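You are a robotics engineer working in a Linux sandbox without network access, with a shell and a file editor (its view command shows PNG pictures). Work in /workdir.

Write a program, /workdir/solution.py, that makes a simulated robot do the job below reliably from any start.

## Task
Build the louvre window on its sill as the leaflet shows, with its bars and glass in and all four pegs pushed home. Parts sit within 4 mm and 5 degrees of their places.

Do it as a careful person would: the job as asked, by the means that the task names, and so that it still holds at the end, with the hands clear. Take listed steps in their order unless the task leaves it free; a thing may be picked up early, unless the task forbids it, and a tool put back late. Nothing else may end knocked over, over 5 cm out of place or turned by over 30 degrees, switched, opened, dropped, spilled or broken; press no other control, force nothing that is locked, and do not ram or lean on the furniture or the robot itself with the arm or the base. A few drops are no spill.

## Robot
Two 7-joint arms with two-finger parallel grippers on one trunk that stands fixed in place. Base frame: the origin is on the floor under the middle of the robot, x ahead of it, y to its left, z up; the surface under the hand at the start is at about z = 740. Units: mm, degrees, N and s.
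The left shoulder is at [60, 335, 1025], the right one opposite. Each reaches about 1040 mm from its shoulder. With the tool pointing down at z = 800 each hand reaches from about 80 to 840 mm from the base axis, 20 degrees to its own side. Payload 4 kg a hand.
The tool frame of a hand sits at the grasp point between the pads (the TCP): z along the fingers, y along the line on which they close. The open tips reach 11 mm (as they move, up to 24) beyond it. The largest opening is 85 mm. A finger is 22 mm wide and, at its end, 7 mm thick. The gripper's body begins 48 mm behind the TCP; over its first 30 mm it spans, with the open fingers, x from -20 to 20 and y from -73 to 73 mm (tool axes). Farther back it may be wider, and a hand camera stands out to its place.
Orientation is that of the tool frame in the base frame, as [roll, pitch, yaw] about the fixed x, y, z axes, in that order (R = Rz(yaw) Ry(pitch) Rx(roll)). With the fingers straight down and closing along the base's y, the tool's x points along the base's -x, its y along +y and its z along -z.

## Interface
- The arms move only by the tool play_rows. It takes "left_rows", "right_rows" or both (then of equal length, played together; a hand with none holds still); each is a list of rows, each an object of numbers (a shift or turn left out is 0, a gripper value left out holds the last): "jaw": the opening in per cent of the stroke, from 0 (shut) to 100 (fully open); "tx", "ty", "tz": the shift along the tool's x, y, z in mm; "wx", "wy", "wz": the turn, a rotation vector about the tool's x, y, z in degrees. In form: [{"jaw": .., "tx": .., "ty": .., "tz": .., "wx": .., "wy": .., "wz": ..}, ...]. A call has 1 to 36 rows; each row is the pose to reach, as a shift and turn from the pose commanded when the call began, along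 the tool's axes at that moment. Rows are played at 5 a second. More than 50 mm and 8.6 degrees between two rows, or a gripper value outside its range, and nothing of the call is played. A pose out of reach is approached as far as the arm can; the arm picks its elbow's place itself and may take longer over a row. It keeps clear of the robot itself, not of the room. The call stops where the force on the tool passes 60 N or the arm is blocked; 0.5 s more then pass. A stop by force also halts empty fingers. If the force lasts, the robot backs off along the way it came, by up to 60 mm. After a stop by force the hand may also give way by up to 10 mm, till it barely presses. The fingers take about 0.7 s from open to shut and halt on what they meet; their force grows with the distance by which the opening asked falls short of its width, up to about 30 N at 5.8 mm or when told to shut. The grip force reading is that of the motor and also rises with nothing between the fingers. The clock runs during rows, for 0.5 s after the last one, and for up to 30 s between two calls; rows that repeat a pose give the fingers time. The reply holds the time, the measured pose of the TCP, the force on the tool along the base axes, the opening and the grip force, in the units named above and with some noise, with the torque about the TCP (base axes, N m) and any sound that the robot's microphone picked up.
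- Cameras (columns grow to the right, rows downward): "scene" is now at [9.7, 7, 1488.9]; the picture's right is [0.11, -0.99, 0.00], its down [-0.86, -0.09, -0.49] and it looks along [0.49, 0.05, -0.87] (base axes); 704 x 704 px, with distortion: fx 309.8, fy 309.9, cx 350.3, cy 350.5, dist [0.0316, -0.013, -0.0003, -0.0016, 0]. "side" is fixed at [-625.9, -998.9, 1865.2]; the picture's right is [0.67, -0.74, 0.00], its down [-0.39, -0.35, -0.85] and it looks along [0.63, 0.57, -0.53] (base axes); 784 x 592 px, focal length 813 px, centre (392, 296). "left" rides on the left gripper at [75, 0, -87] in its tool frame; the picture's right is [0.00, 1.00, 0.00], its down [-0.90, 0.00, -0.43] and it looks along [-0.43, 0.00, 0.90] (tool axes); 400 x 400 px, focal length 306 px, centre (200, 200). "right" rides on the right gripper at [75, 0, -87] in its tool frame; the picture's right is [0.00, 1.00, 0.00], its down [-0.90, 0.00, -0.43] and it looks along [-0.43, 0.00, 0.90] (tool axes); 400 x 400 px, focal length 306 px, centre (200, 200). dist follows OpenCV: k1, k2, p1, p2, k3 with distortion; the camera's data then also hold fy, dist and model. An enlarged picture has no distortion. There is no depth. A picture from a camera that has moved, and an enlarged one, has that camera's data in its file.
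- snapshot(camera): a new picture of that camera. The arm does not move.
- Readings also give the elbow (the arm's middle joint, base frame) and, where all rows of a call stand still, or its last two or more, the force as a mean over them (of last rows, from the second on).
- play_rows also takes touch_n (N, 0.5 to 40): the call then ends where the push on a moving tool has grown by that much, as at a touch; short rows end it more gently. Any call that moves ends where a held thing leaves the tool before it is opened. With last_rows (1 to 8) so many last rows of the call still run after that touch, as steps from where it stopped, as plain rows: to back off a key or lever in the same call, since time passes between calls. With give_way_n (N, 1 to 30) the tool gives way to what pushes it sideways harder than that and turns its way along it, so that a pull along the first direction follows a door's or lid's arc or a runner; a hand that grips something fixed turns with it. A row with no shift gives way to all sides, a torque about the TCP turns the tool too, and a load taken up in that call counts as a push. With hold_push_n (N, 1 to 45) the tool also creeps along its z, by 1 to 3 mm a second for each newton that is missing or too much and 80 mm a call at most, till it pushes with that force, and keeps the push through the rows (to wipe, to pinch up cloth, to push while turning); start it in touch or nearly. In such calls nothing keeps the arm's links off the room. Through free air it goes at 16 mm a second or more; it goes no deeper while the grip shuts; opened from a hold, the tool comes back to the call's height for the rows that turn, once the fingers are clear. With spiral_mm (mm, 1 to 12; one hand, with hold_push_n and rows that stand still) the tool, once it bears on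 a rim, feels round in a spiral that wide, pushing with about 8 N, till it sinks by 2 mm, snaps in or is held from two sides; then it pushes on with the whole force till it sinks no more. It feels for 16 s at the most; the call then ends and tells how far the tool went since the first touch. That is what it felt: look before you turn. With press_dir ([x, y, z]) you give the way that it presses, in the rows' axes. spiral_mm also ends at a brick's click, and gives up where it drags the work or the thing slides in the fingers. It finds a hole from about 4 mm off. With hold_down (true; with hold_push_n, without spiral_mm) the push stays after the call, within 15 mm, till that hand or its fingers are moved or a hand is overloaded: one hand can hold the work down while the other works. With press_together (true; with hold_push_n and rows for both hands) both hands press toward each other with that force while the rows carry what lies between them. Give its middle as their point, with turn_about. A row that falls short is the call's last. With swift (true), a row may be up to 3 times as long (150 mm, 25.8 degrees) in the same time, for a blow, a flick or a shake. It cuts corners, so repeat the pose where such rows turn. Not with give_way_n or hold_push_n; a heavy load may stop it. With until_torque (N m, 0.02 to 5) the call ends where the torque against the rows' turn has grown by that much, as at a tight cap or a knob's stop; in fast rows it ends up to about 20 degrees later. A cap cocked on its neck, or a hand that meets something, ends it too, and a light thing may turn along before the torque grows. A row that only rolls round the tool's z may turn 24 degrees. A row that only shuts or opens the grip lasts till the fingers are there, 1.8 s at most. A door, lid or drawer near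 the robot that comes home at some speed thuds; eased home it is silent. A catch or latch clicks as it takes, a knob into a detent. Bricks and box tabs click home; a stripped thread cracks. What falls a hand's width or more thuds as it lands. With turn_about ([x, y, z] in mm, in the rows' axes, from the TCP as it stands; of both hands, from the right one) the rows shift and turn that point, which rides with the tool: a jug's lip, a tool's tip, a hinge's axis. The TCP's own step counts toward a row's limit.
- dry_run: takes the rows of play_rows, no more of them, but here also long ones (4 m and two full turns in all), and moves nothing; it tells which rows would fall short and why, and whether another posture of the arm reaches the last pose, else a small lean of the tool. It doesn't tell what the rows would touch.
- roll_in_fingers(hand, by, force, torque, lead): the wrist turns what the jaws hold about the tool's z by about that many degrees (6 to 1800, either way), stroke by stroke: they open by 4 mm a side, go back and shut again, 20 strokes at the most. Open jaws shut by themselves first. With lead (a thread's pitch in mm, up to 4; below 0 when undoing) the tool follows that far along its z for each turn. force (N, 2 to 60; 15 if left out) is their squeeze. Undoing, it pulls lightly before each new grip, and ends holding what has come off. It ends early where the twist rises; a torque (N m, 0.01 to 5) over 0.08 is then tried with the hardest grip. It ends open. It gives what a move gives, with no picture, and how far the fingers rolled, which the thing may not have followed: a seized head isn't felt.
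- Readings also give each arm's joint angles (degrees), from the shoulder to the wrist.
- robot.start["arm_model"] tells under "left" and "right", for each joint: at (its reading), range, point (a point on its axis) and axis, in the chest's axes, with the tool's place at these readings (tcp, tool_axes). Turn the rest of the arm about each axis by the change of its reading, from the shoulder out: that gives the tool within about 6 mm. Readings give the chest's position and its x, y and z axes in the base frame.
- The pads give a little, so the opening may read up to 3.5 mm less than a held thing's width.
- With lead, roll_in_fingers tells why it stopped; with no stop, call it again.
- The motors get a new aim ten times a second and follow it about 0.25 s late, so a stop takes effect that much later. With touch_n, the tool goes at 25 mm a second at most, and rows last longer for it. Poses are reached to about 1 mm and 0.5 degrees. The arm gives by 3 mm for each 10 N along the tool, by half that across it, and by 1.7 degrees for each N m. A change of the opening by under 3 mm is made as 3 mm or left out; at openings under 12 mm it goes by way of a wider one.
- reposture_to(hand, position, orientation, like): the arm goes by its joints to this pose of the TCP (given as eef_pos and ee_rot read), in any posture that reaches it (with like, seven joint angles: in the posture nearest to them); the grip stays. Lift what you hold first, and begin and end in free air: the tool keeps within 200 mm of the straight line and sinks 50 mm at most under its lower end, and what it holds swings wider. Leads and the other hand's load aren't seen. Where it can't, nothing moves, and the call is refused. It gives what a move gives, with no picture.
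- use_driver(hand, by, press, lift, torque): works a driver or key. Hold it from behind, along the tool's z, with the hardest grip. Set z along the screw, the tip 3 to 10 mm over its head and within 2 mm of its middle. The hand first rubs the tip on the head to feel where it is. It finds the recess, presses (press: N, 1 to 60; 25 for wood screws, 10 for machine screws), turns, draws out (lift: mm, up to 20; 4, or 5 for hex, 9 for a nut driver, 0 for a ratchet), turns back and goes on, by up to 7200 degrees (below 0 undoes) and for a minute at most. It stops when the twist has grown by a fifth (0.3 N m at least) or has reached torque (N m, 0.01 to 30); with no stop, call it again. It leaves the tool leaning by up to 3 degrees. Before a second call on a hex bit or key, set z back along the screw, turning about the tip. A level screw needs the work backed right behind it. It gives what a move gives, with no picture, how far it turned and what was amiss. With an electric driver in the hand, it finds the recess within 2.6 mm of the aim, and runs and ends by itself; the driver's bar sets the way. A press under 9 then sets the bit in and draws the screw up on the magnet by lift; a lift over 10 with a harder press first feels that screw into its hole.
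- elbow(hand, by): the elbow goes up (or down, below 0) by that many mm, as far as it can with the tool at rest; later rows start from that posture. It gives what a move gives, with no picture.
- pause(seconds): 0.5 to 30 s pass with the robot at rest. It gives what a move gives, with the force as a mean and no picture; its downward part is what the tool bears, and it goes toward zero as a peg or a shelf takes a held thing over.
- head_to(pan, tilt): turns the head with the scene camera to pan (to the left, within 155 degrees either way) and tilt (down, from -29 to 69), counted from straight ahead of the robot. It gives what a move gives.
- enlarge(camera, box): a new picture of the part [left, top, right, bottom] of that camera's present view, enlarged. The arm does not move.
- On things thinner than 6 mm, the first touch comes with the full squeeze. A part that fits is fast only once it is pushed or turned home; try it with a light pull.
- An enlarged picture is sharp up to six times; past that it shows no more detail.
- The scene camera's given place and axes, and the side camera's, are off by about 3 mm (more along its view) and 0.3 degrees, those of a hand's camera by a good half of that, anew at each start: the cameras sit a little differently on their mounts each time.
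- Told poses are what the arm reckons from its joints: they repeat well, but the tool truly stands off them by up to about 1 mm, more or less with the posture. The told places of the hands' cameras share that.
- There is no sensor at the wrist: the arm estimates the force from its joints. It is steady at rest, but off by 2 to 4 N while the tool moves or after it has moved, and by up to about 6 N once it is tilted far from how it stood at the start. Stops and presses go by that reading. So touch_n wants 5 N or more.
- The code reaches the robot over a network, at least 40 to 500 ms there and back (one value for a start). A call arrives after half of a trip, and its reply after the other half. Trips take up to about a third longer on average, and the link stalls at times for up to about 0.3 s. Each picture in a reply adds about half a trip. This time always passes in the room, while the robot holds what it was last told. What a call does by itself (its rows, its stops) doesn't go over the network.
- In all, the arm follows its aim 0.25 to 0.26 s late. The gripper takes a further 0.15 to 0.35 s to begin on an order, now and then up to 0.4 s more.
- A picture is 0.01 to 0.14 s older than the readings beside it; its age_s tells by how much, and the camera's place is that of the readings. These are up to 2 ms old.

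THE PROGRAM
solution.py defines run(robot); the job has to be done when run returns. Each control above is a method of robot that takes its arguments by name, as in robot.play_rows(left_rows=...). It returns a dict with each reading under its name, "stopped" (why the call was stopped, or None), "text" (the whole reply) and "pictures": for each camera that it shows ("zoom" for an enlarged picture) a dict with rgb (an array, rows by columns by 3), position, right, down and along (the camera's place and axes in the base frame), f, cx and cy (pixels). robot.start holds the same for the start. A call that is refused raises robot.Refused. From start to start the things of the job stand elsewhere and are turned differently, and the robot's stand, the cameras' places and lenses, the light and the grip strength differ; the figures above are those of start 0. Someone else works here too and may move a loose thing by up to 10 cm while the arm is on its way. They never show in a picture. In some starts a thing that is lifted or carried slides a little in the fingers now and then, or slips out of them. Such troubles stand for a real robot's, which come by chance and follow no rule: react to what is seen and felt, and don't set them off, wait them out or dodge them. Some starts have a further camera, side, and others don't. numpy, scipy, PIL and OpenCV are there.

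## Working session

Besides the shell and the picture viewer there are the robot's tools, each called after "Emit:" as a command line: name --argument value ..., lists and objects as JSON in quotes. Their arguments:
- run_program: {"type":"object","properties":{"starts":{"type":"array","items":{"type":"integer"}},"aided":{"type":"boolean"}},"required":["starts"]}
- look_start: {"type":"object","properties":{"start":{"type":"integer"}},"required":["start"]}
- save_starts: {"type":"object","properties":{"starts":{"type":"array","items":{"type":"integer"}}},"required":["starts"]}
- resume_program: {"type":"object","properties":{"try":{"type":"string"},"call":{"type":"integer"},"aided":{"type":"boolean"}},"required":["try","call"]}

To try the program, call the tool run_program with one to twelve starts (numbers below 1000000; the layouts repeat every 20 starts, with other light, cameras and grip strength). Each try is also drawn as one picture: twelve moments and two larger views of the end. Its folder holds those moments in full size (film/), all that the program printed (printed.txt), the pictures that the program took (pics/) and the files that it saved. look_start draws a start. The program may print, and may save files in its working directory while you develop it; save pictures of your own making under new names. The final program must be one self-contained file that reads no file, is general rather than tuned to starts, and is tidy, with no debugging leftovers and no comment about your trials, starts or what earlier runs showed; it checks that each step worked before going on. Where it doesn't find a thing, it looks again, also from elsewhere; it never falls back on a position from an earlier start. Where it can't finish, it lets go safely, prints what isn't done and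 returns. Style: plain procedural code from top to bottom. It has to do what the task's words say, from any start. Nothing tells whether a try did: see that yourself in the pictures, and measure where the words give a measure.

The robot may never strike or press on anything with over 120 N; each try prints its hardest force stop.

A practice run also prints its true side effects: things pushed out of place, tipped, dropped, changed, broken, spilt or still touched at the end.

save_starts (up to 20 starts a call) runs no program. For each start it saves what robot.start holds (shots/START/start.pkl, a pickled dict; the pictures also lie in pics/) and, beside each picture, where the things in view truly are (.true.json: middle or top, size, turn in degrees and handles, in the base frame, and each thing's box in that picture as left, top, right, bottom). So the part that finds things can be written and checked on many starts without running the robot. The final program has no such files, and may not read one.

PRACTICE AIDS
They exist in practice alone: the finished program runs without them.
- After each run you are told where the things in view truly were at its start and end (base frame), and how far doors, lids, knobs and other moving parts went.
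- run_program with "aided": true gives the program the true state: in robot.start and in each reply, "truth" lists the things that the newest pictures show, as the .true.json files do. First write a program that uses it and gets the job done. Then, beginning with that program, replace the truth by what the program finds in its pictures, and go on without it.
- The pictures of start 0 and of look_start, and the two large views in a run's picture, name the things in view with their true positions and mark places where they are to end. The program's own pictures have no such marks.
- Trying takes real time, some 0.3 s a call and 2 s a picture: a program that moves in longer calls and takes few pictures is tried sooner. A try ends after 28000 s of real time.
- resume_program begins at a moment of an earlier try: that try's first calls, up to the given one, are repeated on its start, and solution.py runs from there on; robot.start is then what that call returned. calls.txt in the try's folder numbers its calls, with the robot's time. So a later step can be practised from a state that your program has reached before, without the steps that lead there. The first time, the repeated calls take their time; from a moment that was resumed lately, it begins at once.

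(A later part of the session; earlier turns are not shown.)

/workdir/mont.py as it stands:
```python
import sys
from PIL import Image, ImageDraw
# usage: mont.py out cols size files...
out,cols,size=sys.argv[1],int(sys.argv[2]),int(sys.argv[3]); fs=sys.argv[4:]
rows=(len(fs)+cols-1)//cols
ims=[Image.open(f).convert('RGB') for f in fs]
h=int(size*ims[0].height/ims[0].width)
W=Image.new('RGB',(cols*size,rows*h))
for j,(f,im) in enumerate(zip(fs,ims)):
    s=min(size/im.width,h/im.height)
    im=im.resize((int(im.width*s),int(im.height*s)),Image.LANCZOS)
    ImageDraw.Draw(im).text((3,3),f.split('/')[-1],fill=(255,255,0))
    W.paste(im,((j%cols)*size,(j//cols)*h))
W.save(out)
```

Emit:
run_program --starts '[71,72,22,55]'

```text
start 71: the program ran to its end; ended at 1319 s after 675 calls; force stops 0; side effects: none; picture: runs/045_start71/film.png
truly, at the start (base frame, mm): window sill middle [598.0, 46.0, 760.0], turned -95.0 degrees; left jamb middle [476.0, 288.0, 885.0], turned -86.0 degrees; right jamb middle [595.0, 309.0, 885.0], turned -86.0 degrees; burglar bar middle [415.0, -208.0, 875.0], turned -94.0 degrees; burglar bar middle [458.0, -206.0, 875.0], turned -94.0 degrees; burglar bar middle [499.0, -214.0, 875.0], turned -94.0 degrees; burglar bar middle [542.0, -211.0, 875.0], turned -94.0 degrees; burglar bar middle [582.0, -219.0, 875.0], turned -94.0 degrees; glass blade middle [554.0, 516.0, 788.0], turned 1.0 degrees; glass blade middle [554.0, 480.0, 788.0], turned 1.0 degrees; glass blade middle [555.0, 444.0, 788.0], turned 1.0 degrees; head rail middle [391.0, 46.0, 756.0], turned -98.0 degrees; frame peg middle [518.0, -297.0, 763.0], turned -112.0 degrees; frame peg middle [506.0, -327.0, 763.0], turned -112.0 degrees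; frame peg middle [493.0, -356.0, 763.0], turned -112.0 degrees; frame peg middle [481.0, -386.0, 763.0], turned -112.0 degrees
truly, at the end (base frame, mm): window sill middle [601.0, 43.0, 760.0], turned -95.0 degrees; left jamb middle [578.0, 178.0, 885.0], turned -94.0 degrees; right jamb middle [557.0, -86.0, 885.0], turned -95.0 degrees; burglar bar middle [595.0, 132.0, 877.0], turned -84.0 degrees; burglar bar middle [591.0, 88.0, 877.0], turned -83.0 degrees; burglar bar middle [588.0, 45.0, 877.0], turned -86.0 degrees; burglar bar middle [584.0, 0.0, 877.0], turned -83.0 degrees; burglar bar middle [581.0, -43.0, 877.0], turned -86.0 degrees; glass blade middle [555.0, 46.0, 951.0], turned -95.0 degrees; glass blade middle [555.0, 46.0, 885.0], turned -95.0 degrees; glass blade middle [555.0, 47.0, 819.0], turned -95.0 degrees; head rail middle [568.0, 47.0, 1006.0], turned -94.0 degrees; frame peg middle [546.0, -90.0, 1005.0], turned -94.0 degrees; frame peg middle [564.0, 186.0, 1004.0], turned -94.0 degrees; frame peg middle [544.0, -91.0, 765.0], turned -96.0 degrees; frame peg middle [567.0, 185.0, 766.0], turned -95.0 degrees
Trouble: the jamb slipped out of the fingers.
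The window is built.

start 72: the program ran to its end; ended at 900 s after 412 calls; force stops 0; side effects: none; picture: runs/045_start72/film.png
truly, at the start (base frame, mm): window sill middle [541.0, 48.0, 760.0], turned -90.0 degrees; left jamb middle [442.0, 290.0, 885.0], turned -93.0 degrees; right jamb middle [562.0, 298.0, 885.0], turned -93.0 degrees; burglar bar middle [414.0, -208.0, 875.0], turned -96.0 degrees; burglar bar middle [457.0, -207.0, 875.0], turned -96.0 degrees; burglar bar middle [497.0, -216.0, 875.0], turned -96.0 degrees; burglar bar middle [540.0, -215.0, 875.0], turned -96.0 degrees; burglar bar middle [581.0, -224.0, 875.0], turned -96.0 degrees; glass blade middle [528.0, 522.0, 788.0], turned -21.0 degrees; glass blade middle [515.0, 488.0, 788.0], turned -21.0 degrees; glass blade middle [503.0, 455.0, 788.0], turned -21.0 degrees; head rail middle [381.0, 44.0, 756.0], turned -88.0 degrees; frame peg middle [629.0, -301.0, 763.0], turned -113.0 degrees; frame peg middle [617.0, -330.0, 763.0], turned -113.0 degrees; frame peg middle [604.0, -360.0, 763.0], turned -113.0 degrees; frame peg middle [592.0, -389.0, 763.0], turned -113.0 degrees
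truly, at the end (base frame, mm): window sill middle [542.0, 48.0, 760.0], turned -89.0 degrees; left jamb middle [507.0, 180.0, 885.0], turned -89.0 degrees; right jamb middle [509.0, -85.0, 885.0], turned -89.0 degrees; burglar bar middle [525.0, 133.0, 877.0], turned -80.0 degrees; burglar bar middle [528.0, 92.0, 877.0], turned -78.0 degrees; burglar bar middle [529.0, 47.0, 877.0], turned -80.0 degrees; burglar bar middle [529.0, 3.0, 877.0], turned -82.0 degrees; burglar bar middle [527.0, -40.0, 877.0], turned -82.0 degrees; glass blade middle [528.0, 522.0, 788.0], turned -21.0 degrees; glass blade middle [515.0, 488.0, 788.0], turned -21.0 degrees; glass blade middle [503.0, 455.0, 788.0], turned -21.0 degrees; head rail middle [503.0, 296.0, 796.0], turned -180.0 degrees; frame peg middle [629.0, -320.0, 763.0], turned -114.0 degrees; frame peg middle [616.0, -349.0, 763.0], turned -114.0 degrees; frame peg middle [604.0, -378.0, 763.0], turned -115.0 degrees; frame peg middle [495.0, 186.0, 766.0], turned -91.0 degrees
Trouble: the bar does not go in.
Stopping, as cannot find the peg.
Not in place: head rail, glass blade, glass blade, glass blade, peg, peg, peg, peg.

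start 22: the program ran to its end; ended at 1069 s after 606 calls; force stops 0; side effects: none; picture: runs/045_start22/film.png
truly, at the start (base frame, mm): window sill middle [553.0, 41.0, 760.0], turned -85.0 degrees; left jamb middle [520.0, 292.0, 885.0], turned -79.0 degrees; right jamb middle [636.0, 327.0, 885.0], turned -79.0 degrees; burglar bar middle [484.0, -208.0, 875.0], turned -92.0 degrees; burglar bar middle [527.0, -204.0, 875.0], turned -92.0 degrees; burglar bar middle [568.0, -211.0, 875.0], turned -92.0 degrees; burglar bar middle [610.0, -207.0, 875.0], turned -92.0 degrees; burglar bar middle [651.0, -214.0, 875.0], turned -92.0 degrees; glass blade middle [625.0, 514.0, 788.0], turned 13.0 degrees; glass blade middle [633.0, 479.0, 788.0], turned 13.0 degrees; glass blade middle [641.0, 443.0, 788.0], turned 13.0 degrees; head rail middle [384.0, 75.0, 756.0], turned -99.0 degrees; frame peg middle [501.0, -340.0, 763.0], turned -66.0 degrees; frame peg middle [515.0, -369.0, 763.0], turned -66.0 degrees; frame peg middle [528.0, -398.0, 763.0], turned -66.0 degrees; frame peg middle [541.0, -427.0, 763.0], turned -66.0 degrees
truly, at the end (base frame, mm): window sill middle [556.0, 41.0, 760.0], turned -84.0 degrees; left jamb middle [510.0, 170.0, 885.0], turned -84.0 degrees; right jamb middle [536.0, -94.0, 885.0], turned -84.0 degrees; burglar bar middle [535.0, 128.0, 877.0], turned -75.0 degrees; burglar bar middle [539.0, 84.0, 877.0], turned -75.0 degrees; burglar bar middle [543.0, 40.0, 877.0], turned -75.0 degrees; burglar bar middle [547.0, -4.0, 877.0], turned -75.0 degrees; burglar bar middle [552.0, -47.0, 877.0], turned -81.0 degrees; glass blade middle [511.0, 36.0, 951.0], turned -84.0 degrees; glass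 blade middle [511.0, 38.0, 885.0], turned -84.0 degrees; glass blade middle [511.0, 38.0, 819.0], turned -84.0 degrees; head rail middle [524.0, 39.0, 1006.0], turned -84.0 degrees; frame peg middle [526.0, -100.0, 1005.0], turned -85.0 degrees; frame peg middle [497.0, 177.0, 1004.0], turned -84.0 degrees; frame peg middle [525.0, -101.0, 765.0], turned -84.0 degrees; frame peg middle [498.0, 175.0, 765.0], turned -85.0 degrees
The window is built.

start 55: the program ran to its end; ended at 1330 s after 635 calls; force stops 1, the hardest at 67 N; side effects: none; picture: runs/045_start55/film.png
truly, at the start (base frame, mm): window sill middle [559.0, 60.0, 760.0], turned -98.0 degrees; left jamb middle [445.0, 321.0, 885.0], turned -96.0 degrees; right jamb middle [566.0, 321.0, 885.0], turned -96.0 degrees; burglar bar middle [396.0, -219.0, 875.0], turned -91.0 degrees; burglar bar middle [439.0, -214.0, 875.0], turned -91.0 degrees; burglar bar middle [480.0, -219.0, 875.0], turned -91.0 degrees; burglar bar middle [523.0, -215.0, 875.0], turned -91.0 degrees; burglar bar middle [564.0, -220.0, 875.0], turned -91.0 degrees; glass blade middle [571.0, 499.0, 788.0], turned -3.0 degrees; glass blade middle [569.0, 463.0, 788.0], turned -3.0 degrees; glass blade middle [567.0, 427.0, 788.0], turned -3.0 degrees; head rail middle [396.0, 74.0, 756.0], turned -82.0 degrees; frame peg middle [620.0, -301.0, 763.0], turned -95.0 degrees; frame peg middle [617.0, -333.0, 763.0], turned -95.0 degrees; frame peg middle [614.0, -365.0, 763.0], turned -95.0 degrees; frame peg middle [611.0, -397.0, 763.0], turned -95.0 degrees
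truly, at the end (base frame, mm): window sill middle [501.0, 212.0, 805.0], turned 178.0 degrees; left jamb middle [633.0, 74.0, 804.0], turned 180.0 degrees; right jamb middle [365.0, 86.0, 800.0], turned 178.0 degrees; burglar bar middle [588.0, 93.0, 782.0], turned 177.0 degrees; burglar bar middle [541.0, 93.0, 782.0], turned 175.0 degrees; burglar bar middle [498.0, 91.0, 781.0], turned 176.0 degrees; burglar bar middle [454.0, 86.0, 780.0], turned 176.0 degrees; burglar bar middle [410.0, 96.0, 781.0], turned 176.0 degrees; glass blade middle [494.0, -1.0, 797.0], turned 175.0 degrees; glass blade middle [496.0, 64.0, 815.0], turned 175.0 degrees; glass blade middle [497.0, 125.0, 834.0], turned 180.0 degrees; head rail middle [502.0, -54.0, 772.0], turned -177.0 degrees; frame peg middle [620.0, -302.0, 763.0], turned -95.0 degrees; frame peg middle [617.0, -334.0, 763.0], turned -95.0 degrees; frame peg middle [362.0, 199.0, 847.0], turned 169.0 degrees; frame peg middle [639.0, 188.0, 847.0], turned 169.0 degrees
Trouble: the head rail does not go in.
Trouble: cannot find the sill.
Stopping, as cannot find the sill.
Not in place: head rail, peg, peg.
```

```bash
cd /workdir; n=$(grep -n "SAVE head_rail1_0" runs/045_start55/log.txt | cut -d: -f1); tail -n +$n runs/045_start55/log.txt | grep -E "^[0-9]" | cut -c1-230 | head -90
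```

```text
398 ==== SAVE head_rail1_0 call 398
399 spot sill [399] [561.0 59.3 780.0][-0.00 0.00 -7.65] [-0.0 0.0 0.0 -0.0 0.0 0.0] 0.85
399 inspect bar 399 [0.0 -0.0 0.0 -0.4 1.4 0.0] [0.78]
399 inspect bar 399 [0.0 0.1 0.0 1.3 0.9 -0.0] [0.85]
399 inspect bar 399 [0.0 -0.0 0.0 0.2 1.3 0.0] [0.83]
399 inspect bar 399 [0.0 -0.0 -0.0 -0.1 0.1 0.0] [0.82]
399 inspect bar 399 [0.0 -0.0 -0.0 -0.0 0.1 -0.0] [0.75]
399 LEANS [6.1 2.5] [4.7 -5.1] [6.0 -0.2] [0.4 0.4] [0.4 0.2]
425 spot sill [425] [561.1 59.3 780.0][-0.00 0.00 -7.67] [0.0 -0.0 0.0 -0.0 0.0 -0.0] 0.85
425 inspect bar 425 [0.0 0.0 -0.0 -0.1 0.1 0.0] [0.77]
425 inspect bar 425 [-0.0 -0.0 -0.0 -0.3 -0.9 -0.0] [0.84]
425 inspect bar 425 [-0.0 -0.0 -0.0 -0.6 -1.0 -0.0] [0.79]
425 inspect bar 425 [0.0 -0.0 -0.0 -0.1 0.1 0.0] [0.80]
425 inspect bar 425 [0.0 -0.0 0.0 0.1 1.6 -0.0] [0.75]
425 LEANS [0.5 0.5] [-4.3 0.9] [-4.7 2.3] [0.5 0.4] [7.2 -0.1]
448    > play_rows ('r', '[532.3 -27.0 1008.1]', '[6.1 0.3 3.6]', 9.9) 
453 spot sill [453] [561.0 59.3 780.0][-0.00 0.00 -7.66] [-0.0 0.0 0.0 -0.0 0.0 0.0] 0.86
453 inspect bar 453 [0.0 0.0 -0.0 -0.1 0.1 0.0] [0.74]
453 inspect bar 453 [0.0 -0.0 -0.0 -0.1 0.1 -0.0] [0.88]
453 inspect bar 453 [0.0 -0.0 0.0 -0.3 1.1 -0.0] [0.79]
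453 inspect bar 453 [0.0 -0.0 -0.0 -0.1 0.1 0.0] [0.78]
453 inspect bar 453 [-0.0 -0.0 -0.0 0.4 -1.4 -0.0] [0.79]
453 LEANS [0.5 0.4] [0.6 0.5] [4.7 1.8] [0.4 0.4] [-6.1 -2.4]
473 spot sill [473] [561.0 59.3 780.0][-0.00 0.00 -7.65] [0.0 -0.0 0.0 -0.0 0.0 0.0] 0.87
473 inspect bar 473 [0.0 0.0 -0.0 -0.1 0.1 0.0] [0.77]
473 inspect bar 473 [0.0 0.0 -0.0 -0.1 0.1 -0.0] [0.88]
473 inspect bar 473 [0.0 0.0 -0.0 -0.0 0.1 0.0] [0.80]
473 inspect bar 473 [0.0 0.0 -0.0 -0.1 0.1 0.0] [0.80]
473 inspect bar 473 [0.0 -0.0 0.0 0.0 1.6 -0.0] [0.79]
473 LEANS [0.5 0.4] [0.6 0.5] [0.4 0.2] [0.5 0.4] [7.0 0.3]
486 spot sill [486] [561.1 59.3 780.0][-0.00 0.00 -7.66] [0.0 0.0 0.0 -0.0 0.0 -0.0] 0.85
486 inspect bar 486 [0.0 0.0 -0.0 -0.1 0.1 0.0] [0.78]
486 inspect bar 486 [0.0 -0.0 -0.0 -0.1 0.1 -0.0] [0.85]
486 inspect bar 486 [0.0 0.0 -0.0 -0.0 0.1 0.0] [0.79]
486 inspect bar 486 [0.0 0.0 -0.0 -0.1 0.1 0.0] [0.79]
486 inspect bar 486 [-0.0 -0.0 -0.0 0.1 -1.3 -0.0] [0.77]
486 LEANS [0.5 0.5] [0.6 0.6] [0.3 0.2] [0.4 0.4] [-5.6 -0.7]
498 spot sill [498] [561.1 59.3 780.0][-0.00 0.00 -7.67] [0.0 -0.0 0.0 -0.0 0.0 -0.0] 0.87
498 inspect bar 498 [0.0 0.0 -0.0 -0.1 0.1 0.0] [0.77]
498 inspect bar 498 [0.0 0.0 -0.0 -0.1 0.1 -0.0] [0.86]
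498 inspect bar 498 [0.0 0.0 -0.0 -0.0 0.1 0.0] [0.79]
498 inspect bar 498 [0.0 -0.0 -0.0 -0.1 0.1 0.0] [0.80]
498 inspect bar 498 [0.0 0.0 0.0 0.1 1.6 -0.0] [0.78]
498 LEANS [0.5 0.4] [0.6 0.5] [0.4 0.2] [0.4 0.4] [7.2 0.1]
504    > play_rows ('r', '[532.4 -26.9 1008.2]', '[5.5 0.1 5.1]', 9.9) 
509 spot sill [509] [561.0 59.3 780.0][-0.00 0.00 -7.67] [-0.0 0.0 -0.0 -0.0 0.0 0.0] 0.86
509 inspect bar 509 [0.0 0.0 -0.0 -0.1 0.1 0.0] [0.74]
509 inspect bar 509 [0.0 -0.0 -0.0 -0.1 0.1 -0.0] [0.88]
509 inspect bar 509 [0.0 0.0 -0.0 -0.0 0.1 0.0] [0.79]
509 inspect bar 509 [0.0 -0.0 -0.0 -0.1 0.1 0.0] [0.79]
509 inspect bar 509 [-0.0 -0.0 -0.0 0.1 -1.3 -0.0] [0.77]
509 LEANS [0.5 0.4] [0.6 0.5] [0.4 0.1] [0.4 0.4] [-5.9 -0.9]
519 spot sill [519] [561.0 59.3 780.0][-0.00 0.00 -7.66] [0.0 0.0 0.0 -0.0 0.0 0.0] 0.86
519 inspect bar 519 [0.0 0.0 -0.0 -0.1 0.1 0.0] [0.77]
519 inspect bar 519 [0.0 0.0 -0.0 -0.1 0.1 -0.0] [0.85]
519 inspect bar 519 [0.0 0.0 -0.0 -0.0 0.1 0.0] [0.79]
519 inspect bar 519 [0.0 -0.0 -0.0 -0.1 0.1 0.0] [0.79]
519 inspect bar 519 [-0.0 0.0 -0.0 -0.4 -1.3 0.0] [0.78]
519 LEANS [0.5 0.4] [0.6 0.5] [0.4 0.2] [0.4 0.4] [-5.7 1.4]
530 spot sill [530] [561.0 59.3 780.0][-0.00 0.00 -7.66] [-0.0 -0.0 0.0 -0.0 0.0 -0.0] 0.87
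530 inspect bar 530 [0.0 0.0 -0.0 -0.1 0.1 0.0] [0.78]
530 inspect bar 530 [0.0 0.0 -0.0 -0.1 0.1 -0.0] [0.85]
530 inspect bar 530 [0.0 0.0 -0.0 -0.0 0.1 0.0] [0.79]
530 inspect bar 530 [0.0 -0.0 -0.0 -0.1 0.1 0.0] [0.81]
530 inspect bar 530 [0.0 -0.0 0.0 0.1 1.6 -0.0] [0.77]
530 LEANS [0.5 0.5] [0.6 0.5] [0.3 0.2] [0.4 0.4] [7.2 -0.1]
541 spot sill [541] [561.0 59.3 780.0][-0.00 0.00 -7.67] [-0.0 -0.0 0.0 -0.0 0.0 -0.0] 0.86
541 inspect bar 541 [0.0 0.0 -0.0 -0.1 0.1 0.0] [0.77]
541 inspect bar 541 [0.0 -0.0 -0.0 -0.1 0.1 -0.0] [0.87]
541 inspect bar 541 [0.0 0.0 -0.0 -0.0 0.1 0.0] [0.78]
541 inspect bar 541 [0.0 -0.0 -0.0 -0.1 0.1 0.0] [0.78]
541 inspect bar 541 [-0.0 -0.0 -0.0 0.1 -1.4 -0.0] [0.77]
541 LEANS [0.5 0.5] [0.6 0.6] [0.4 0.2] [0.4 0.4] [-6.1 -0.8]
554 spot head rail [554] [507.1 320.1 812.0][-0.00 -0.00 -90.05] [0.1 -0.0 -0.0 -0.0 -0.0 -0.0] 0.99
555 spot head rail [555] [507.1 320.2 812.0][-0.00 -0.00 -90.04] [-0.1 0.1 -0.0 -0.0 -0.0 0.0] 1.00
557 spot head rail [557] [506.9 320.8 812.0][-0.00 -0.00 -89.97] [-0.5 -0.2 0.0 0.0 -0.0 0.1] 0.96
559 grip head rail [-0.2 2.5 0.0] [-25.9, 53.9, -48.2, 90.6, 38.2, 66.7, 146.9]
565 sight [564, 565] [0.3 0.4 -0.0 0.0 0.0 0.0] held [0.98] [1.00 0.98] anchors [0.00 0.86 0.00 0.76 0.00 0.88] ['[0.0 0.0 0.0]', '[-0.7 0.1 0.7]']
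568 lined [0.33 -0.52 0.38] [0.19 -0.12 0.28] [3.7, 34.0, -37.5, 66.4, 9.9, 79.9, 61.1]
568 in [0.34 -0.57 34.38 0.19 -0.12 0.28] [-0.7 0.7 -4.4]
569    > play_rows ('l', '[528.9 64.4 1025.3]', '[0.0 2.1 -2.6]', 58.1) stopped in row 17 (left hand): TOUCH
570 in [0.31 0.26 9.18 -0.11 -0.31 0.22] [-0.7 1.6 -3.1]
571 in [0.30 0.35 8.88 -0.01 -0.21 0.20] [0.0 2.3 -1.7]
572    > play_rows ('l', '[528.9 64.3 1025.3]', '[-1.3 2.3 -2.7]', 58.1) stopped in row 4 (left hand): TOUCH
573 in [0.34 0.16 8.88 -0.01 -0.12 0.18] [-1.4 2.4 -3.3]
574 in [0.36 -0.04 8.88 -0.02 -0.21 0.10] [0.1 2.6 -0.6]
575    > play_rows ('l', '[528.5 64.1 1025.3]', '[-1.0 2.9 -2.4]', 58.1) stopped in row 4 (left hand): TOUCH
576 in [0.15 0.13 8.98 -0.01 -0.02 0.16] [0.1 1.9 -3.5]
580 sight [579, 580] [-1.3 0.3 -0.1 -0.1 3.2 0.1] held [0.98] [1.00 0.97] anchors [0.00 0.85 0.00 0.61 0.00 0.87] ['[0.0 0.0 0.0]', '[-0.8 0.3 0.9]']
583 sight [582, 583] [0.1 -0.2 0.4 -0.0 0.0 -0.0] held [0.98] [1.00 0.98] anchors [0.00 0.83 0.00 0.59 0.00 0.88] ['[0.0 0.0 0.0]', '[-0.9 0.3 1.0]']
```

```bash
cd /workdir; grep -E "^[0-9]" runs/045_start72/log.txt | grep -v "> play_rows ('l'.*('r'.*) $" | awk '/ press /{p=$0; n++; next} n{print "  (" n " presses, last:) " p; n=0} {print}' | cut -c1-200 | grep -v " in \[" | head -120
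```

```text
1 reposture left [-22.3, 12.7, -14.5, 68.0, 3.2, 99.7, 158.7] [142.0, 370.2, 1436.2]
2     -> [-49.8, 20.4, -60.4, 66.8, 18.1, 102.2, 145.1] [144.8, 443.9, 1421.0] [449.9 410.3 1180.0][180.00 0.00 -150.20]
4 spot sill [4] [545.7 47.1 780.0][0.00 0.00 0.38] [-4.3 17.1 -0.0 0.0 0.0 0.4] 0.82
5 spot sill [5] [545.9 47.2 780.0][0.00 0.00 0.39] [0.1 0.1 -0.0 0.0 0.0 0.0] 0.85
6 spot head rail [6] [385.5 41.8 772.0][-0.00 -0.00 2.10] [-64.5 11.8 -0.0 -0.0 -0.0 2.1] 0.85
7 spot head rail [7] [385.6 43.1 772.0][-0.00 0.00 2.11] [0.1 1.3 -0.0 0.0 0.0 0.0] 0.89
8 spot bar rack [8] [502.5 -214.2 780.0][0.00 -0.00 -5.92] [-17.5 5.8 -0.0 0.0 -0.0 -5.9] 0.95
9 spot bar rack [9] [502.6 -214.3 780.0][0.00 -0.00 -5.88] [0.1 -0.1 -0.0 0.0 -0.0 0.0] 0.99
10 spot peg block [10] [624.7 -348.7 777.0][0.00 -0.00 -23.18] [104.7 -8.7 0.0 0.0 -0.0 -23.2] 0.87
11 spot peg block [11] [624.8 -348.6 777.0][0.00 0.00 -23.27] [0.0 0.1 -0.0 -0.0 0.0 -0.1] 0.83
12 spot jamb stand [12] [508.0 291.3 780.0][0.00 0.00 -2.50] [-12.0 -8.7 -0.0 0.0 0.0 -2.5] 0.78
13 spot jamb stand [13] [508.0 291.3 780.0][0.00 0.00 -2.51] [0.1 0.0 -0.0 0.0 0.0 -0.0] 0.85
32 mount scene [-2.9 -0.3 -6.5][-0.20 -0.14 -0.20]
32 mount left [0.3 0.4 -1.0][0.04 -0.11 -0.00]
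32 mount right [1.8 2.4 2.5][0.23 0.16 -0.26]
32 sill [542.0 51.1 780.0][0.00 -0.00 0.64] [0.19 0.77 0.91 0.66 0.63 0.79 0.90 0.84 1.00 1.00 1.00]
32 head rail [381.1 46.4 772.0][-0.00 0.00 2.34] [0.00 0.91 0.88 0.74 0.45 0.97 0.89 0.95 1.00 0.85 1.00]
32 bar rack [499.5 -211.2 780.0][-0.00 -0.00 -5.55] [0.23 0.88 0.92 0.30 0.00 0.10 0.89 0.00 1.00 0.98 0.00]
32 peg block [622.9 -346.1 777.0][0.00 -0.00 -22.91] [0.52 0.50 0.25 0.89 0.00 0.00 0.00 0.00 0.00 0.85 0.00]
32 jamb stand [502.7 296.8 780.0][0.00 0.00 -2.41] [0.00 0.40 0.74 0.00 0.57 0.68 0.77 0.87 0.98 0.00 1.00]
32 agreement [0.78 0.85 0.82 0.93 1.00 1.00]
33 spot rack of glass [33] [514.5 490.6 750.0][-0.00 0.00 -20.61] [-35.5 40.6 -0.0 -0.0 0.0 -20.6] 0.95
34 spot rack of glass [34] [515.2 490.7 750.0][-0.00 0.00 -20.63] [0.6 0.3 -0.0 -0.0 0.0 -0.0] 0.97
34 ==== SAVE bar1_0 call 34
36 spot bar rack [36] [500.0 -212.2 780.0][-0.00 -0.00 -5.55] [0.6 -1.0 0.0 -0.0 -0.0 0.0] 0.97
38 grip bar [0.4 1.3 1.3] [-85.3, -9.5, -103.2, 119.2, 0.2, 38.8, 154.6]
44 sight [43, 44] [10.7 2.2 38.5 0.4 -6.2 -0.1] held [0.72 0.89] [0.78 1.00] anchors [0.99 1.00] ['[-0.4 1.6 -0.4]', '[0.0 -0.1 -0.1]']
44 STRAIN right [19.6]
47 sight [46, 47] [-1.0 1.3 -10.0 -0.1 -0.6 0.0] held [0.91] [0.78 1.00] anchors [0.90 1.00] ['[-0.8 0.9 -0.6]', '[0.1 -0.1 -0.1]']
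47 STRAIN right [17.7]
50 sight [49, 50] [-1.5 -0.0 -9.7 0.1 1.4 -0.0] held [0.90] [0.77 1.00] anchors [0.97 1.00] ['[-0.4 0.8 -0.7]', '[0.1 -0.1 -0.1]']
53 sight [52, 53] [0.3 -0.2 -5.7 0.0 2.6 -0.0] held [0.95] [1.00 0.91] anchors [1.00 1.00] ['[-0.6 1.0 -0.5]', '[0.1 -0.1 -0.1]']
56 sight [55, 56] [-1.2 0.3 1.0 -0.0 -1.8 0.0] held [0.87] [0.72 1.00] anchors [1.00 1.00] ['[-0.4 0.6 -0.7]', '[0.1 -0.1 -0.0]']
56 TROUBLE the bar does not go in
56 time_s: 70.4
56 ==== SAVE trouble56 call 56
61 spot sill [61] [541.9 51.1 780.0][0.00 -0.00 0.65] [-0.1 -0.0 0.0 0.0 -0.0 0.0] 1.00
61 ==== SAVE bar1_1 call 61
65 sight [64, 65] [-1.2 -0.1 -2.5 -0.1 0.1 0.0] held [0.90] [0.78 1.00] anchors [0.96 1.00] ['[-0.6 0.9 -0.6]', '[-0.0 -0.1 -0.1]']
68 lined [0.03 -0.16 -0.06] [-0.02 -0.14 0.02] [-113.9, -45.3, -131.5, 52.1, -27.2, 76.1, 162.7]
69    > play_rows ('r', '[531.3 137.7 1021.0]', '[0.9 0.1 0.9]', 10.0) stopped in row 14 (right hand): TOUCH
74 sight [73, 74] [0.7 0.0 -1.0 0.2 1.0 -0.0] held [0.95] [1.00 0.91] anchors [1.00 1.00] ['[-0.6 0.9 -0.6]', '[-0.0 -0.1 -0.1]']
77 lined [0.27 -0.20 -0.42] [0.28 0.16 0.08] [-113.3, -45.1, -130.3, 53.5, -28.3, 74.6, 163.6]
82 reposture right [-164.0, -15.5, -135.2, 67.3, -11.1, 101.4, 175.4] [167.0, -281.9, 1429.0]
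83     -> [-50.1, 20.8, -61.3, 66.7, 18.4, 102.5, 144.6] [146.1, -446.0, 1420.1] [449.8 -409.7 1180.0][179.90 -0.20 150.10]
84 spot sill [84] [541.9 51.1 780.0][0.00 -0.00 0.65] [0.0 -0.0 0.0 0.0 0.0 0.0] 1.00
84 inspect bar 84 [-0.0 -0.0 -0.0 0.7 -1.4 0.0] [0.98]
84 ==== SAVE bar2_0 call 84
86 spot bar rack [86] [499.8 -212.2 780.0][-0.00 -0.00 -5.56] [-0.1 -0.0 0.0 -0.0 -0.0 -0.0] 0.98
88 grip bar [1.3 0.3 0.8] [-27.2, 14.2, -62.1, 114.5, 37.2, 46.2, 118.9]
94 sight [93, 94] [-1.5 1.4 0.4 -0.0 0.4 0.0] held [1.00] [1.00 1.00] anchors [1.00 1.00] ['[-0.3 0.6 -0.4]', '[0.1 -0.1 -0.2]']
96 lined [0.18 0.06 -0.15] [0.32 0.04 0.15] [22.1, 41.9, -54.3, 69.5, 53.6, 73.1, 115.4]
102 spot sill [102] [542.0 51.0 780.0][0.00 -0.00 0.64] [0.1 -0.1 0.0 0.0 -0.0 -0.0] 1.00
102 inspect bar 102 [0.0 0.0 -0.0 -0.1 0.2 0.0] [0.99]
102 ==== SAVE bar3_0 call 102
104 spot bar rack [104] [499.5 -212.2 780.0][-0.00 -0.00 -5.52] [-0.3 -0.0 0.0 -0.0 -0.0 0.0] 0.98
106 grip bar [2.0 0.6 0.8] [-23.8, 20.0, -58.6, 108.4, 40.6, 49.3, 120.2]
112 sight [111, 112] [-2.3 1.9 0.3 0.1 0.5 -0.0] held [1.00] [1.00 1.00] anchors [1.00 1.00] ['[-0.3 0.7 -0.5]', '[0.3 -0.0 -0.4]']
115 lined [-0.49 -0.32 0.25] [0.30 -0.07 -0.24] [16.1, 37.9, -54.4, 76.2, 50.6, 69.9, 115.7]
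116    > play_rows ('r', '[527.5 48.1 992.0]', '[1.8 -0.5 7.0]', 10.0) 
121 spot sill [121] [542.1 51.0 780.0][0.00 -0.00 0.64] [0.0 0.0 0.0 0.0 -0.0 -0.0] 1.00
121 inspect bar 121 [0.0 0.0 0.0 -0.2 1.6 -0.0] [1.00]
121 ==== SAVE bar4_0 call 121
123 spot bar rack [123] [499.2 -211.4 780.0][-0.00 -0.00 -5.81] [-0.4 0.7 0.0 -0.0 -0.0 -0.3] 0.99
125 grip bar [1.5 0.5 1.6] [-19.8, 24.2, -53.8, 102.7, 42.7, 50.5, 121.4]
131 sight [130, 131] [-3.8 1.5 1.8 0.0 0.8 0.0] held [0.99] [1.00 0.99] anchors [0.98 1.00] ['[0.0 0.8 -0.3]', '[0.1 0.1 -0.1]']
132 lined [0.14 -0.22 0.39] [-0.10 -0.06 -0.11] [10.8, 33.4, -53.6, 82.9, 48.3, 65.8, 115.6]
133    > play_rows ('r', '[525.7 4.9 991.5]', '[2.6 0.4 6.5]', 10.0) 
138 spot sill [138] [542.0 51.0 780.0][0.00 -0.00 0.64] [-0.0 -0.0 0.0 0.0 -0.0 -0.0] 1.00
138 inspect bar 138 [0.0 0.1 0.0 0.2 0.6 -0.0] [0.96]
138 ==== SAVE bar5_0 call 138
140 spot bar rack [140] [499.4 -212.6 780.0][-0.00 -0.00 -5.53] [0.3 -1.2 0.0 -0.0 -0.0 0.3] 0.98
142 grip bar [1.4 0.7 0.1] [-18.2, 29.1, -51.9, 95.6, 43.9, 53.1, 125.1]
148 sight [147, 148] [-2.8 1.6 0.8 0.1 0.6 -0.0] held [1.00] [1.00 1.00] anchors [0.98 1.00] ['[0.1 0.7 -0.1]', '[0.1 0.1 -0.1]']
151 lined [0.12 -0.34 0.34] [-0.05 -0.24 -0.01] [4.0, 30.2, -54.5, 87.8, 46.0, 62.8, 117.5]
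152    > play_rows ('r', '[527.7 -38.5 992.1]', '[1.9 0.3 -0.5]', 10.0) stopped in row 21 (right hand): TOUCH
158 spot sill [158] [542.0 51.0 780.0][0.00 -0.00 0.64] [0.0 -0.0 0.0 0.0 -0.0 0.0] 1.00
158 inspect bar 158 [-0.0 0.0 -0.0 -0.0 -1.2 0.0] [0.96]
158 ==== SAVE jamb1_0 call 158
160 spot jamb stand [160] [502.7 296.8 780.0][0.00 0.00 -2.43] [-0.0 -0.0 -0.0 -0.0 -0.0 -0.0] 0.98
162 grip jamb [1.4 0.6 1.8] [-62.9, 13.1, -78.5, 115.7, 22.8, 45.7, 155.4]
168 sight [167, 168] [0.2 0.7 0.8 0.1 -0.5 -0.3] held [0.87] [0.82 0.89] anchors [1.00 0.99] ['[1.4 -0.3 0.7]', '[0.2 -0.2 -0.1]']
171 lined [0.38 -0.69 -0.19] [-0.21 -0.15 0.10] [-121.8, -17.5, -127.9, 97.4, -13.2, 54.8, 176.0]
175 reposture left [-164.1, -15.9, -134.9, 66.8, -11.1, 101.9, 175.6] [171.0, 280.8, 1428.2]
176     -> [-50.0, 20.2, -60.6, 67.1, 18.1, 101.8, 144.7] [143.9, 442.8, 1422.0] [450.0 409.6 1179.6][-180.00 0.30 -149.90]
177 spot sill [177] [541.9 50.9 780.0][0.00 -0.00 0.64] [-0.1 -0.1 0.0 0.0 -0.0 0.0] 0.99
177 inspect jamb 177 [0.2 0.1 3.3 0.2 -0.8 0.6] [0.74]
177 ==== SAVE jamb1_1 call 177
179 spot sill [179] [541.6 50.8 780.0][0.00 -0.00 0.63] [-0.4 -0.1 0.0 0.0 0.0 -0.0] 0.99
181 grip jamb [1.0 -0.1 3.2] [-20.9, 22.6, -59.1, 102.7, 37.9, 54.7, 125.3]
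187 sight [186, 187] [-0.8 1.1 5.5 0.2 0.3 -0.3] held [0.89] [0.91 0.89] anchors [1.00 1.00] ['[0.1 -0.1 -0.1]', '[-0.1 -0.3 -0.2]']
188 lined [0.14 -0.03 0.42] [-0.15 0.02 -0.02] [-23.8, 21.2, -62.7, 97.7, 34.2, 60.4, 130.4]
193 spot sill [193] [542.0 51.0 780.0][0.00 -0.00 0.65] [0.4 0.2 0.0 0.0 -0.0 0.0] 0.99
193 inspect jamb 193 [-0.0 0.3 -1.8 -0.1 0.4 0.2] [0.83]
193 ==== SAVE jamb2_0 call 193
195 spot jamb stand [195] [501.8 296.1 780.0][0.00 0.00 -2.52] [-0.9 -0.7 -0.0 0.0 0.0 -0.1] 1.00
197 grip jamb [-0.1 1.7 2.0] [-35.7, 28.7, -60.0, 96.9, 36.6, 54.4, 147.1]
204 sight [203, 204] [-3.1 0.1 4.4 0.2 0.1 0.2] held [0.98] [0.98 0.30] anchors [1.00 0.45] ['[0.6 -0.3 0.5]', '[0.1 0.0 0.1]']
207 lined [0.35 0.44 -0.43] [-0.09 0.11 -0.17] [-107.5, -41.9, -125.3, 63.4, -24.9, 73.1, 152.3]
211 reposture left [-163.7, -15.4, -134.8, 67.2, -11.1, 101.4, 175.6] [167.1, 281.9, 1429.1]
212     -> [-49.9, 20.3, -60.3, 66.9, 17.9, 102.0, 145.0] [144.0, 442.9, 1421.2] [449.9 410.1 1179.7][-179.80 0.00 -149.90]
213 spot sill [213] [542.0 51.0 780.0][0.00 -0.00 0.65] [0.0 0.0 0.0 -0.0 -0.0 -0.0] 0.99
213 inspect jamb 213 [-0.1 -0.3 -0.9 0.0 0.3 -0.4] [0.83]
213 ==== SAVE peg1_0 call 213
214 spot head rail [214] [381.0 46.5 772.0][-0.00 -0.00 2.36] [-0.1 0.1 -0.0 -0.0 -0.0 0.0] 1.00
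215 spot head rail [215] [381.1 46.4 772.0][0.00 -0.00 2.35] [0.1 -0.1 -0.0 0.0 0.0 -0.0] 1.00
216 spot jamb stand [216] [502.5 296.8 780.0][0.00 0.00 -2.43] [0.7 0.7 -0.0 -0.0 0.0 0.1] 0.88
217 spot jamb stand [217] [502.5 296.8 780.0][0.00 0.00 -2.40] [-0.0 0.1 -0.0 -0.0 0.0 0.0] 1.00
219 spot head rail [219] [380.7 46.7 772.0][0.00 -0.00 2.41] [-0.4 0.3 0.0 0.0 -0.0 0.1] 1.00
221 grip head rail [0.3 -1.2 0.2] [14.8, 42.0, -27.7, 117.6, 28.1, 18.1, 26.2]
226    > play_rows ('l', '[503.5 296.7 805.7]', '[-0.7 -0.3 -2.5]', 58.1) stopped in row 10 (left hand): TOUCH
231 spot head rail [231] [502.2 298.7 812.0][-0.00 -0.00 -89.83] [-1.8 -1.6 -0.0 -0.0 -0.0 0.0] 0.98
232 spot head rail [232] [502.3 298.8 812.0][-0.00 -0.00 -89.82] [-0.1 0.1 -0.0 -0.0 -0.0 0.0] 0.99
233 spot head rail [233] [502.3 298.7 812.0][-0.00 -0.00 -89.82] [0.1 -0.1 -0.0 -0.0 -0.0 0.0] 0.97
234 spot head rail [234] [502.3 298.8 812.0][-0.00 -0.00 -89.82] [-0.1 0.1 -0.0 -0.0 -0.0 -0.0] 0.99
236 spot peg block [236] [623.0 -347.9 777.0][0.00 -0.00 -23.02] [0.8 -1.7 0.0 0.0 0.0 -0.1] 0.98
238 grip peg [2.5 -0.2 0.4] [-21.0, 44.6, -28.5, 108.1, 57.7, 29.6, 108.4]
239 aside [0.0 -20.0 0.0] roll 0
242 check 242 0.86 368 0.98
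245 check 245 0.90 156 1.00
```

```bash
cd /workdir; grep -E "^[0-9]" runs/045_start72/log.txt | awk '$1+0>=245' | grep -v "> play_rows ('l'.*('r'.*) $" | awk '/ press /{p=$0; n++; next} n{print "  (" n " presses, last:) " p; n=0} {print}' | cut -c1-200 | grep -v " in \[" | head -26; echo; grep -E "^[0-9]" runs/045_start55/log.txt | awk '$1+0>=583' | cut -c1-200 | head -50; grep -h "mount" runs/04[0135]*/log.txt | grep -v scene
```

```text
245 check 245 0.90 156 1.00
248 backed [12.4 0.7 -2.1] [3.7 -1.3 -1.3] [-4.7, 56.7, -36.9, 76.9, 36.1, 58.1, 50.4] [407.9, 365.1, 1259.0]
251 sight [250, 251] [0.1 1.1 0.0 -0.2 0.5 -0.3] held [0.96] [0.96 0.00] anchors [1.00 1.00] ['[-0.5 0.6 -1.2]', '[0.0 0.0 0.0]']
254 lined [-0.31 -0.68 0.30] [-0.28 0.31 0.25] [45.0, 59.1, -35.2, 74.6, 52.5, 57.6, 85.4]
255    > play_rows ('r', '[418.7 186.7 777.0]', '[-1.4 0.7 -0.8]', 14.4) stopped in row 10 (right hand): TOUCH
  (7 presses, last:) 262 press [1.3 -0.1 0.5 1.6 0.3 0.3] [-5.3 0.2 -1.5 11.8 -2.1 0.1] [9.1 -0.2 -1.5 -14.5 -3.0 1.7] [-179.4, -0.2, -89.1] [-179.7, 13.3, -178.9]
263 eased 0.3 of 0.0 [1.4 -0.1 0.4 1.5 0.4 0.0] [-0.7 0.8 0.3 0.0 0.0 -2.7] [44.1, 60.0, -35.3, 72.2, 52.0, 58.3, 88.1]
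268 reposture right [-25.5, 13.1, -18.7, 67.9, 4.0, 99.8, 157.9] [142.1, -375.1, 1435.0]
269     -> [-49.2, 20.4, -59.7, 66.5, 18.0, 102.4, 145.1] [145.9, -443.1, 1421.1] [450.3 -409.8 1180.1][-179.90 -0.10 150.10]
270 spot sill [270] [542.6 51.1 780.0][0.00 -0.00 0.35] [0.6 0.0 0.0 0.0 -0.0 -0.3] 0.96
270 inspect peg 270 [-41.9 0.1 -0.0 -0.0 0.0 -0.2] [0.56 0.99]
270 ==== SAVE peg1_1 call 270
271 spot head rail [271] [502.3 298.7 812.0][-0.00 -0.00 -89.82] [0.1 -0.1 -0.0 -0.0 -0.0 -0.0] 0.99
272 spot head rail [272] [502.4 298.9 812.0][-0.00 -0.00 -89.82] [-0.1 0.1 -0.0 -0.0 -0.0 -0.0] 1.00
274 check 274 0.85 357 0.96
277 check 277 0.89 54 0.98
280 backed [12.4 -0.0 -3.0] [2.6 0.5 -0.5] [-4.1, 56.9, -36.1, 76.2, 35.4, 58.4, 51.4] [409.0, 360.9, 1257.9]
  (25 presses, last:) 306 press [-1.4 0.0 0.3 47.4 0.6 0.8] [-16.3 -3.0 -6.7 29.3 -7.8 5.7] [26.3 0.4 0.3 -33.3 -0.5 1.1] [-178.4, 0.1, -89.4] [160.0, 16.3, 175.6]
307 eased 48.8 of 47.9 [-1.1 0.0 -0.1 45.8 0.9 0.7] [-1.6 -0.5 -0.9 -2.8 0.8 1.3] [38.0, 53.0, -30.4, 93.7, 76.3, 28.7, 58.5]
312 spot sill [312] [542.6 50.3 780.0][0.00 -0.00 0.80] [-0.0 -0.8 0.0 -0.0 -0.0 0.4] 0.92
312 inspect peg 312 [0.3 0.8 0.1 0.0 0.0 -0.0] [0.84 0.12 0.32 0.27 0.37 0.58 0.82]
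312 ==== SAVE peg1_2 call 312
319 hunt [313, 315, 317, 319] [492.3 411.3 798.3][102.56 -51.69 -105.39] 0.44
327 hunt [321, 323, 325, 327] [503.4 446.2 751.2][-147.81 -0.01 159.82] 0.56
327 hunt [321, 323, 325, 327] [502.5 446.7 750.9][-121.59 -0.07 -20.50] 0.63
327 recognise [506.5 443.4 751.2][-121.23 -0.78 -21.17] [0.39 0.39 0.40 0.38] [0.36 0.43 0.39 0.36]

583 sight [582, 583] [0.1 -0.2 0.4 -0.0 0.0 -0.0] held [0.98] [1.00 0.98] anchors [0.00 0.83 0.00 0.59 0.00 0.88] ['[0.0 0.0 0.0]', '[-0.9 0.3 1.0]']
586 lined [-0.50 0.43 0.13] [-0.08 0.16 0.00] [6.6, 34.3, -35.7, 64.8, 11.8, 82.2, 59.9]
586 in [-0.46 0.40 34.13 -0.08 0.16 0.00] [-1.1 1.0 -4.1]
587    > play_rows ('l', '[529.3 63.2 1025.3]', '[-0.9 4.0 -2.3]', 58.1) stopped in row 17 (left hand): TOUCH
588 in [0.25 0.32 8.73 -0.28 0.07 0.01] [-0.1 4.1 -3.5]
589 in [0.64 0.45 8.33 -0.08 0.07 0.02] [0.3 2.1 1.5]
590    > play_rows ('l', '[529.0 63.3 1025.2]', '[-0.6 2.9 -1.7]', 58.1) stopped in row 5 (left hand): TOUCH
591 in [0.62 0.45 8.33 -0.08 -0.13 0.04] [-0.8 2.9 -3.4]
592 in [0.52 0.54 8.33 -0.08 0.07 -0.08] [1.0 2.6 -0.4]
593    > play_rows ('l', '[529.0 63.4 1025.2]', '[-0.4 2.3 -2.4]', 58.1) stopped in row 4 (left hand): TOUCH
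594 in [0.61 0.55 8.33 -0.08 -0.03 0.03] [-0.5 2.2 -3.6]
598 sight [597, 598] [-1.1 0.1 -0.3 0.2 3.2 0.1] held [0.97] [1.00 0.97] anchors [0.00 0.89 0.00 0.83 0.00 0.89] ['[0.0 0.0 0.0]', '[-0.4 0.1 0.5]']
601 sight [600, 601] [0.2 0.1 -0.3 -0.0 -0.0 0.1] held [0.98] [0.98 0.98] anchors [0.00 0.87 0.00 0.80 0.00 0.91] ['[0.0 -0.0 -0.0]', '[-0.4 0.1 0.6]']
603 lined [-0.04 0.48 -0.32] [-0.02 0.13 -0.06] [9.9, 34.9, -33.7, 62.9, 13.9, 84.6, 58.4]
603 in [-0.03 0.49 33.68 -0.02 0.13 -0.06] [0.1 1.2 -5.6]
604    > play_rows ('l', '[528.5 62.3 1025.5]', '[-0.5 2.4 -1.5]', 58.1) stopped in row 16 (left hand): TOUCH
605 in [0.10 0.33 9.27 -0.32 0.13 -0.16] [-0.5 2.2 -2.1]
606 in [0.07 0.40 9.08 -0.02 0.04 -0.15] [-1.4 2.7 0.8]
607    > play_rows ('l', '[528.5 62.3 1025.4]', '[-2.6 2.6 -2.1]', 58.1) stopped in row 5 (left hand): TOUCH
608 in [-0.03 0.29 9.07 -0.02 -0.16 -0.23] [-3.1 2.6 -3.1]
609 in [0.22 0.11 9.08 0.08 0.13 -0.06] [1.0 2.9 -0.5]
610    > play_rows ('l', '[528.4 62.2 1025.4]', '[0.2 2.6 -1.3]', 58.1) stopped in row 5 (left hand): TOUCH
611 in [-0.10 0.16 9.08 0.18 0.04 -0.15] [-0.3 2.6 -2.2]
612 TROUBLE the head rail does not go in
612 time_s: 1289.6
612 ==== SAVE trouble612 call 612
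616    > play_rows ('l', '[528.5 68.5 1037.1]', '[0.1 6.4 -25.0]', 58.1) 
617    > play_rows ('l', '[509.9 274.7 1098.5]', '[-0.7 1.9 -34.3]', 58.1) 
618    > play_rows ('l', '[508.8 306.8 1051.4]', '[-1.8 -0.9 -22.2]', 61.6) stopped in row 7 (left hand): the force on the tool passed its limit at 67 N (the readings are from after the stop)
619 SHORT left [38.8 -13.1 -197.1 1.2 -1.2 0.6] [-26.1, 37.0, -55.0, 68.8, 24.2, 97.2, 156.4] 0
620 spot sill [620] [562.9 60.7 780.0][-0.00 0.00 -4.80] [1.6 1.7 0.0 -0.0 0.0 2.9] 0.10
621 spot sill [621] [747.4 203.4 780.0][-0.00 0.00 -2.79] [165.5 167.7 0.0 0.0 0.0 4.9] 0.27
621 TROUBLE cannot find the sill
621 time_s: 1309.9
621 ==== SAVE trouble621 call 621
625 spot sill [625] [562.8 61.0 780.0][-0.00 0.00 -4.79] [1.5 1.9 0.0 -0.0 0.0 2.9] 0.11
626 spot sill [626] [757.6 191.4 780.0][-0.00 0.00 2.54] [177.2 157.2 0.0 0.0 0.0 10.2] 0.16
626 GAVE UP cannot find the sill
626 time_s: 1309.9
626 ==== SAVE trouble626 call 626
630    > play_rows ('l', '[509.3 308.2 1052.9]', '[-0.8 -0.8 -20.0]', 61.2) 
631    > play_rows ('l', '[509.8 309.7 1055.0]', '[1.2 -0.1 -24.0]', 60.0) stopped in row 3 (left hand): TOUCH
634    > play_rows ('l', '[508.1 310.6 1113.5]', '[0.3 0.9 0.0]', 73.0)  heard: thud
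634 SHORT left [0.7 6.9 5.8 1.3 -0.4 -0.4] [-24.5, 35.3, -55.3, 59.0, 23.2, 106.8, 158.8] 0
32 mount left [-2.7 1.2 -2.0][0.20 -0.14 -0.04]
32 mount right [1.8 -1.5 -0.4][-0.04 -0.09 -0.16]
32 mount left [0.2 0.2 -3.8][0.32 0.05 -0.19]
32 mount right [1.2 -0.7 2.0][0.17 0.14 0.11]
32 mount left [-0.2 2.0 -0.6][0.03 -0.08 -0.02]
32 mount right [0.8 -0.3 2.6][0.06 0.17 -0.08]
32 mount left [0.7 0.7 -1.8][0.20 -0.04 -0.06]
32 mount right [0.1 0.6 2.8][0.05 -0.15 0.01]
32 mount left [-1.9 2.6 -1.6][0.06 -0.11 -0.10]
32 mount right [-0.4 -1.8 -2.2][0.21 0.14 -0.36]
32 mount left [0.2 0.5 0.1][0.12 -0.02 -0.04]
32 mount right [1.4 0.3 0.8][0.19 0.02 -0.06]
31 mount left [-0.6 1.5 1.0][0.10 0.13 -0.00]
31 mount right [0.3 1.8 1.6][0.13 0.04 -0.08]
32 mount left [0.6 -0.0 -1.3][0.08 -0.23 -0.02]
32 mount right [1.5 0.3 -0.7][0.08 -0.05 -0.28]
32 mount left [0.3 0.9 -1.8][0.00 -0.18 -0.08]
32 mount right [1.7 -1.6 1.5][-0.07 -0.06 -0.14]
32 mount left [-0.7 -0.5 -2.5][0.13 0.20 0.06]
32 mount right [2.0 0.4 -1.3][-0.15 0.06 -0.02]
32 mount left [-0.3 -0.5 3.4][-0.00 -0.26 -0.06]
32 mount right [0.7 2.5 -0.4][0.14 -0.04 -0.17]
32 mount left [-1.1 -1.4 -4.0][-0.01 0.14 -0.14]
32 mount right [-1.0 0.7 0.3][0.06 0.21 -0.04]
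32 mount left [0.5 -0.2 -1.7][-0.07 0.54 -0.06]
32 mount right [0.6 1.3 2.2][0.03 -0.22 0.14]
32 mount left [2.5 -1.0 0.4][0.01 -0.22 0.22]
32 mount right [-0.3 0.3 2.2][0.25 0.14 -0.09]
32 mount left [0.2 2.0 1.5][-0.06 0.16 -0.06]
32 mount right [0.1 -0.2 1.4][-0.14 -0.08 0.01]
32 mount left [0.3 0.4 -1.0][0.04 -0.11 -0.00]
32 mount right [1.8 2.4 2.5][0.23 0.16 -0.26]
```

```bash
cd /workdir; ls runs/045_start55/ov05[6-9]* runs/045_start55/ov06* | tr '\n' ' '; cd runs/045_start55; python ../../mont.py /tmp/a.png 4 480 ov0541.jpg ov0565.jpg ov0580.jpg ov0583.jpg
```

```text
runs/045_start55/ov0564.jpg runs/045_start55/ov0565.jpg runs/045_start55/ov0579.jpg runs/045_start55/ov0580.jpg runs/045_start55/ov0582.jpg runs/045_start55/ov0583.jpg runs/045_start55/ov0597.jpg runs/045_start55/ov0598.jpg runs/045_start55/ov0600.jpg runs/045_start55/ov0601.jpg runs/045_start55/ov0613.jpg runs/045_start55/ov0614.jpg runs/045_start55/ov0615.jpg runs/045_start55/ov0620.jpg runs/045_start55/ov0621.jpg runs/045_start55/ov0622.jpg runs/045_start55/ov0623.jpg runs/045_start55/ov0624.jpg runs/045_start55/ov0625.jpg runs/045_start55/ov0626.jpg runs/045_start55/ov0627.jpg runs/045_start55/ov0628.jpg runs/045_start55/ov0629.jpg 
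```

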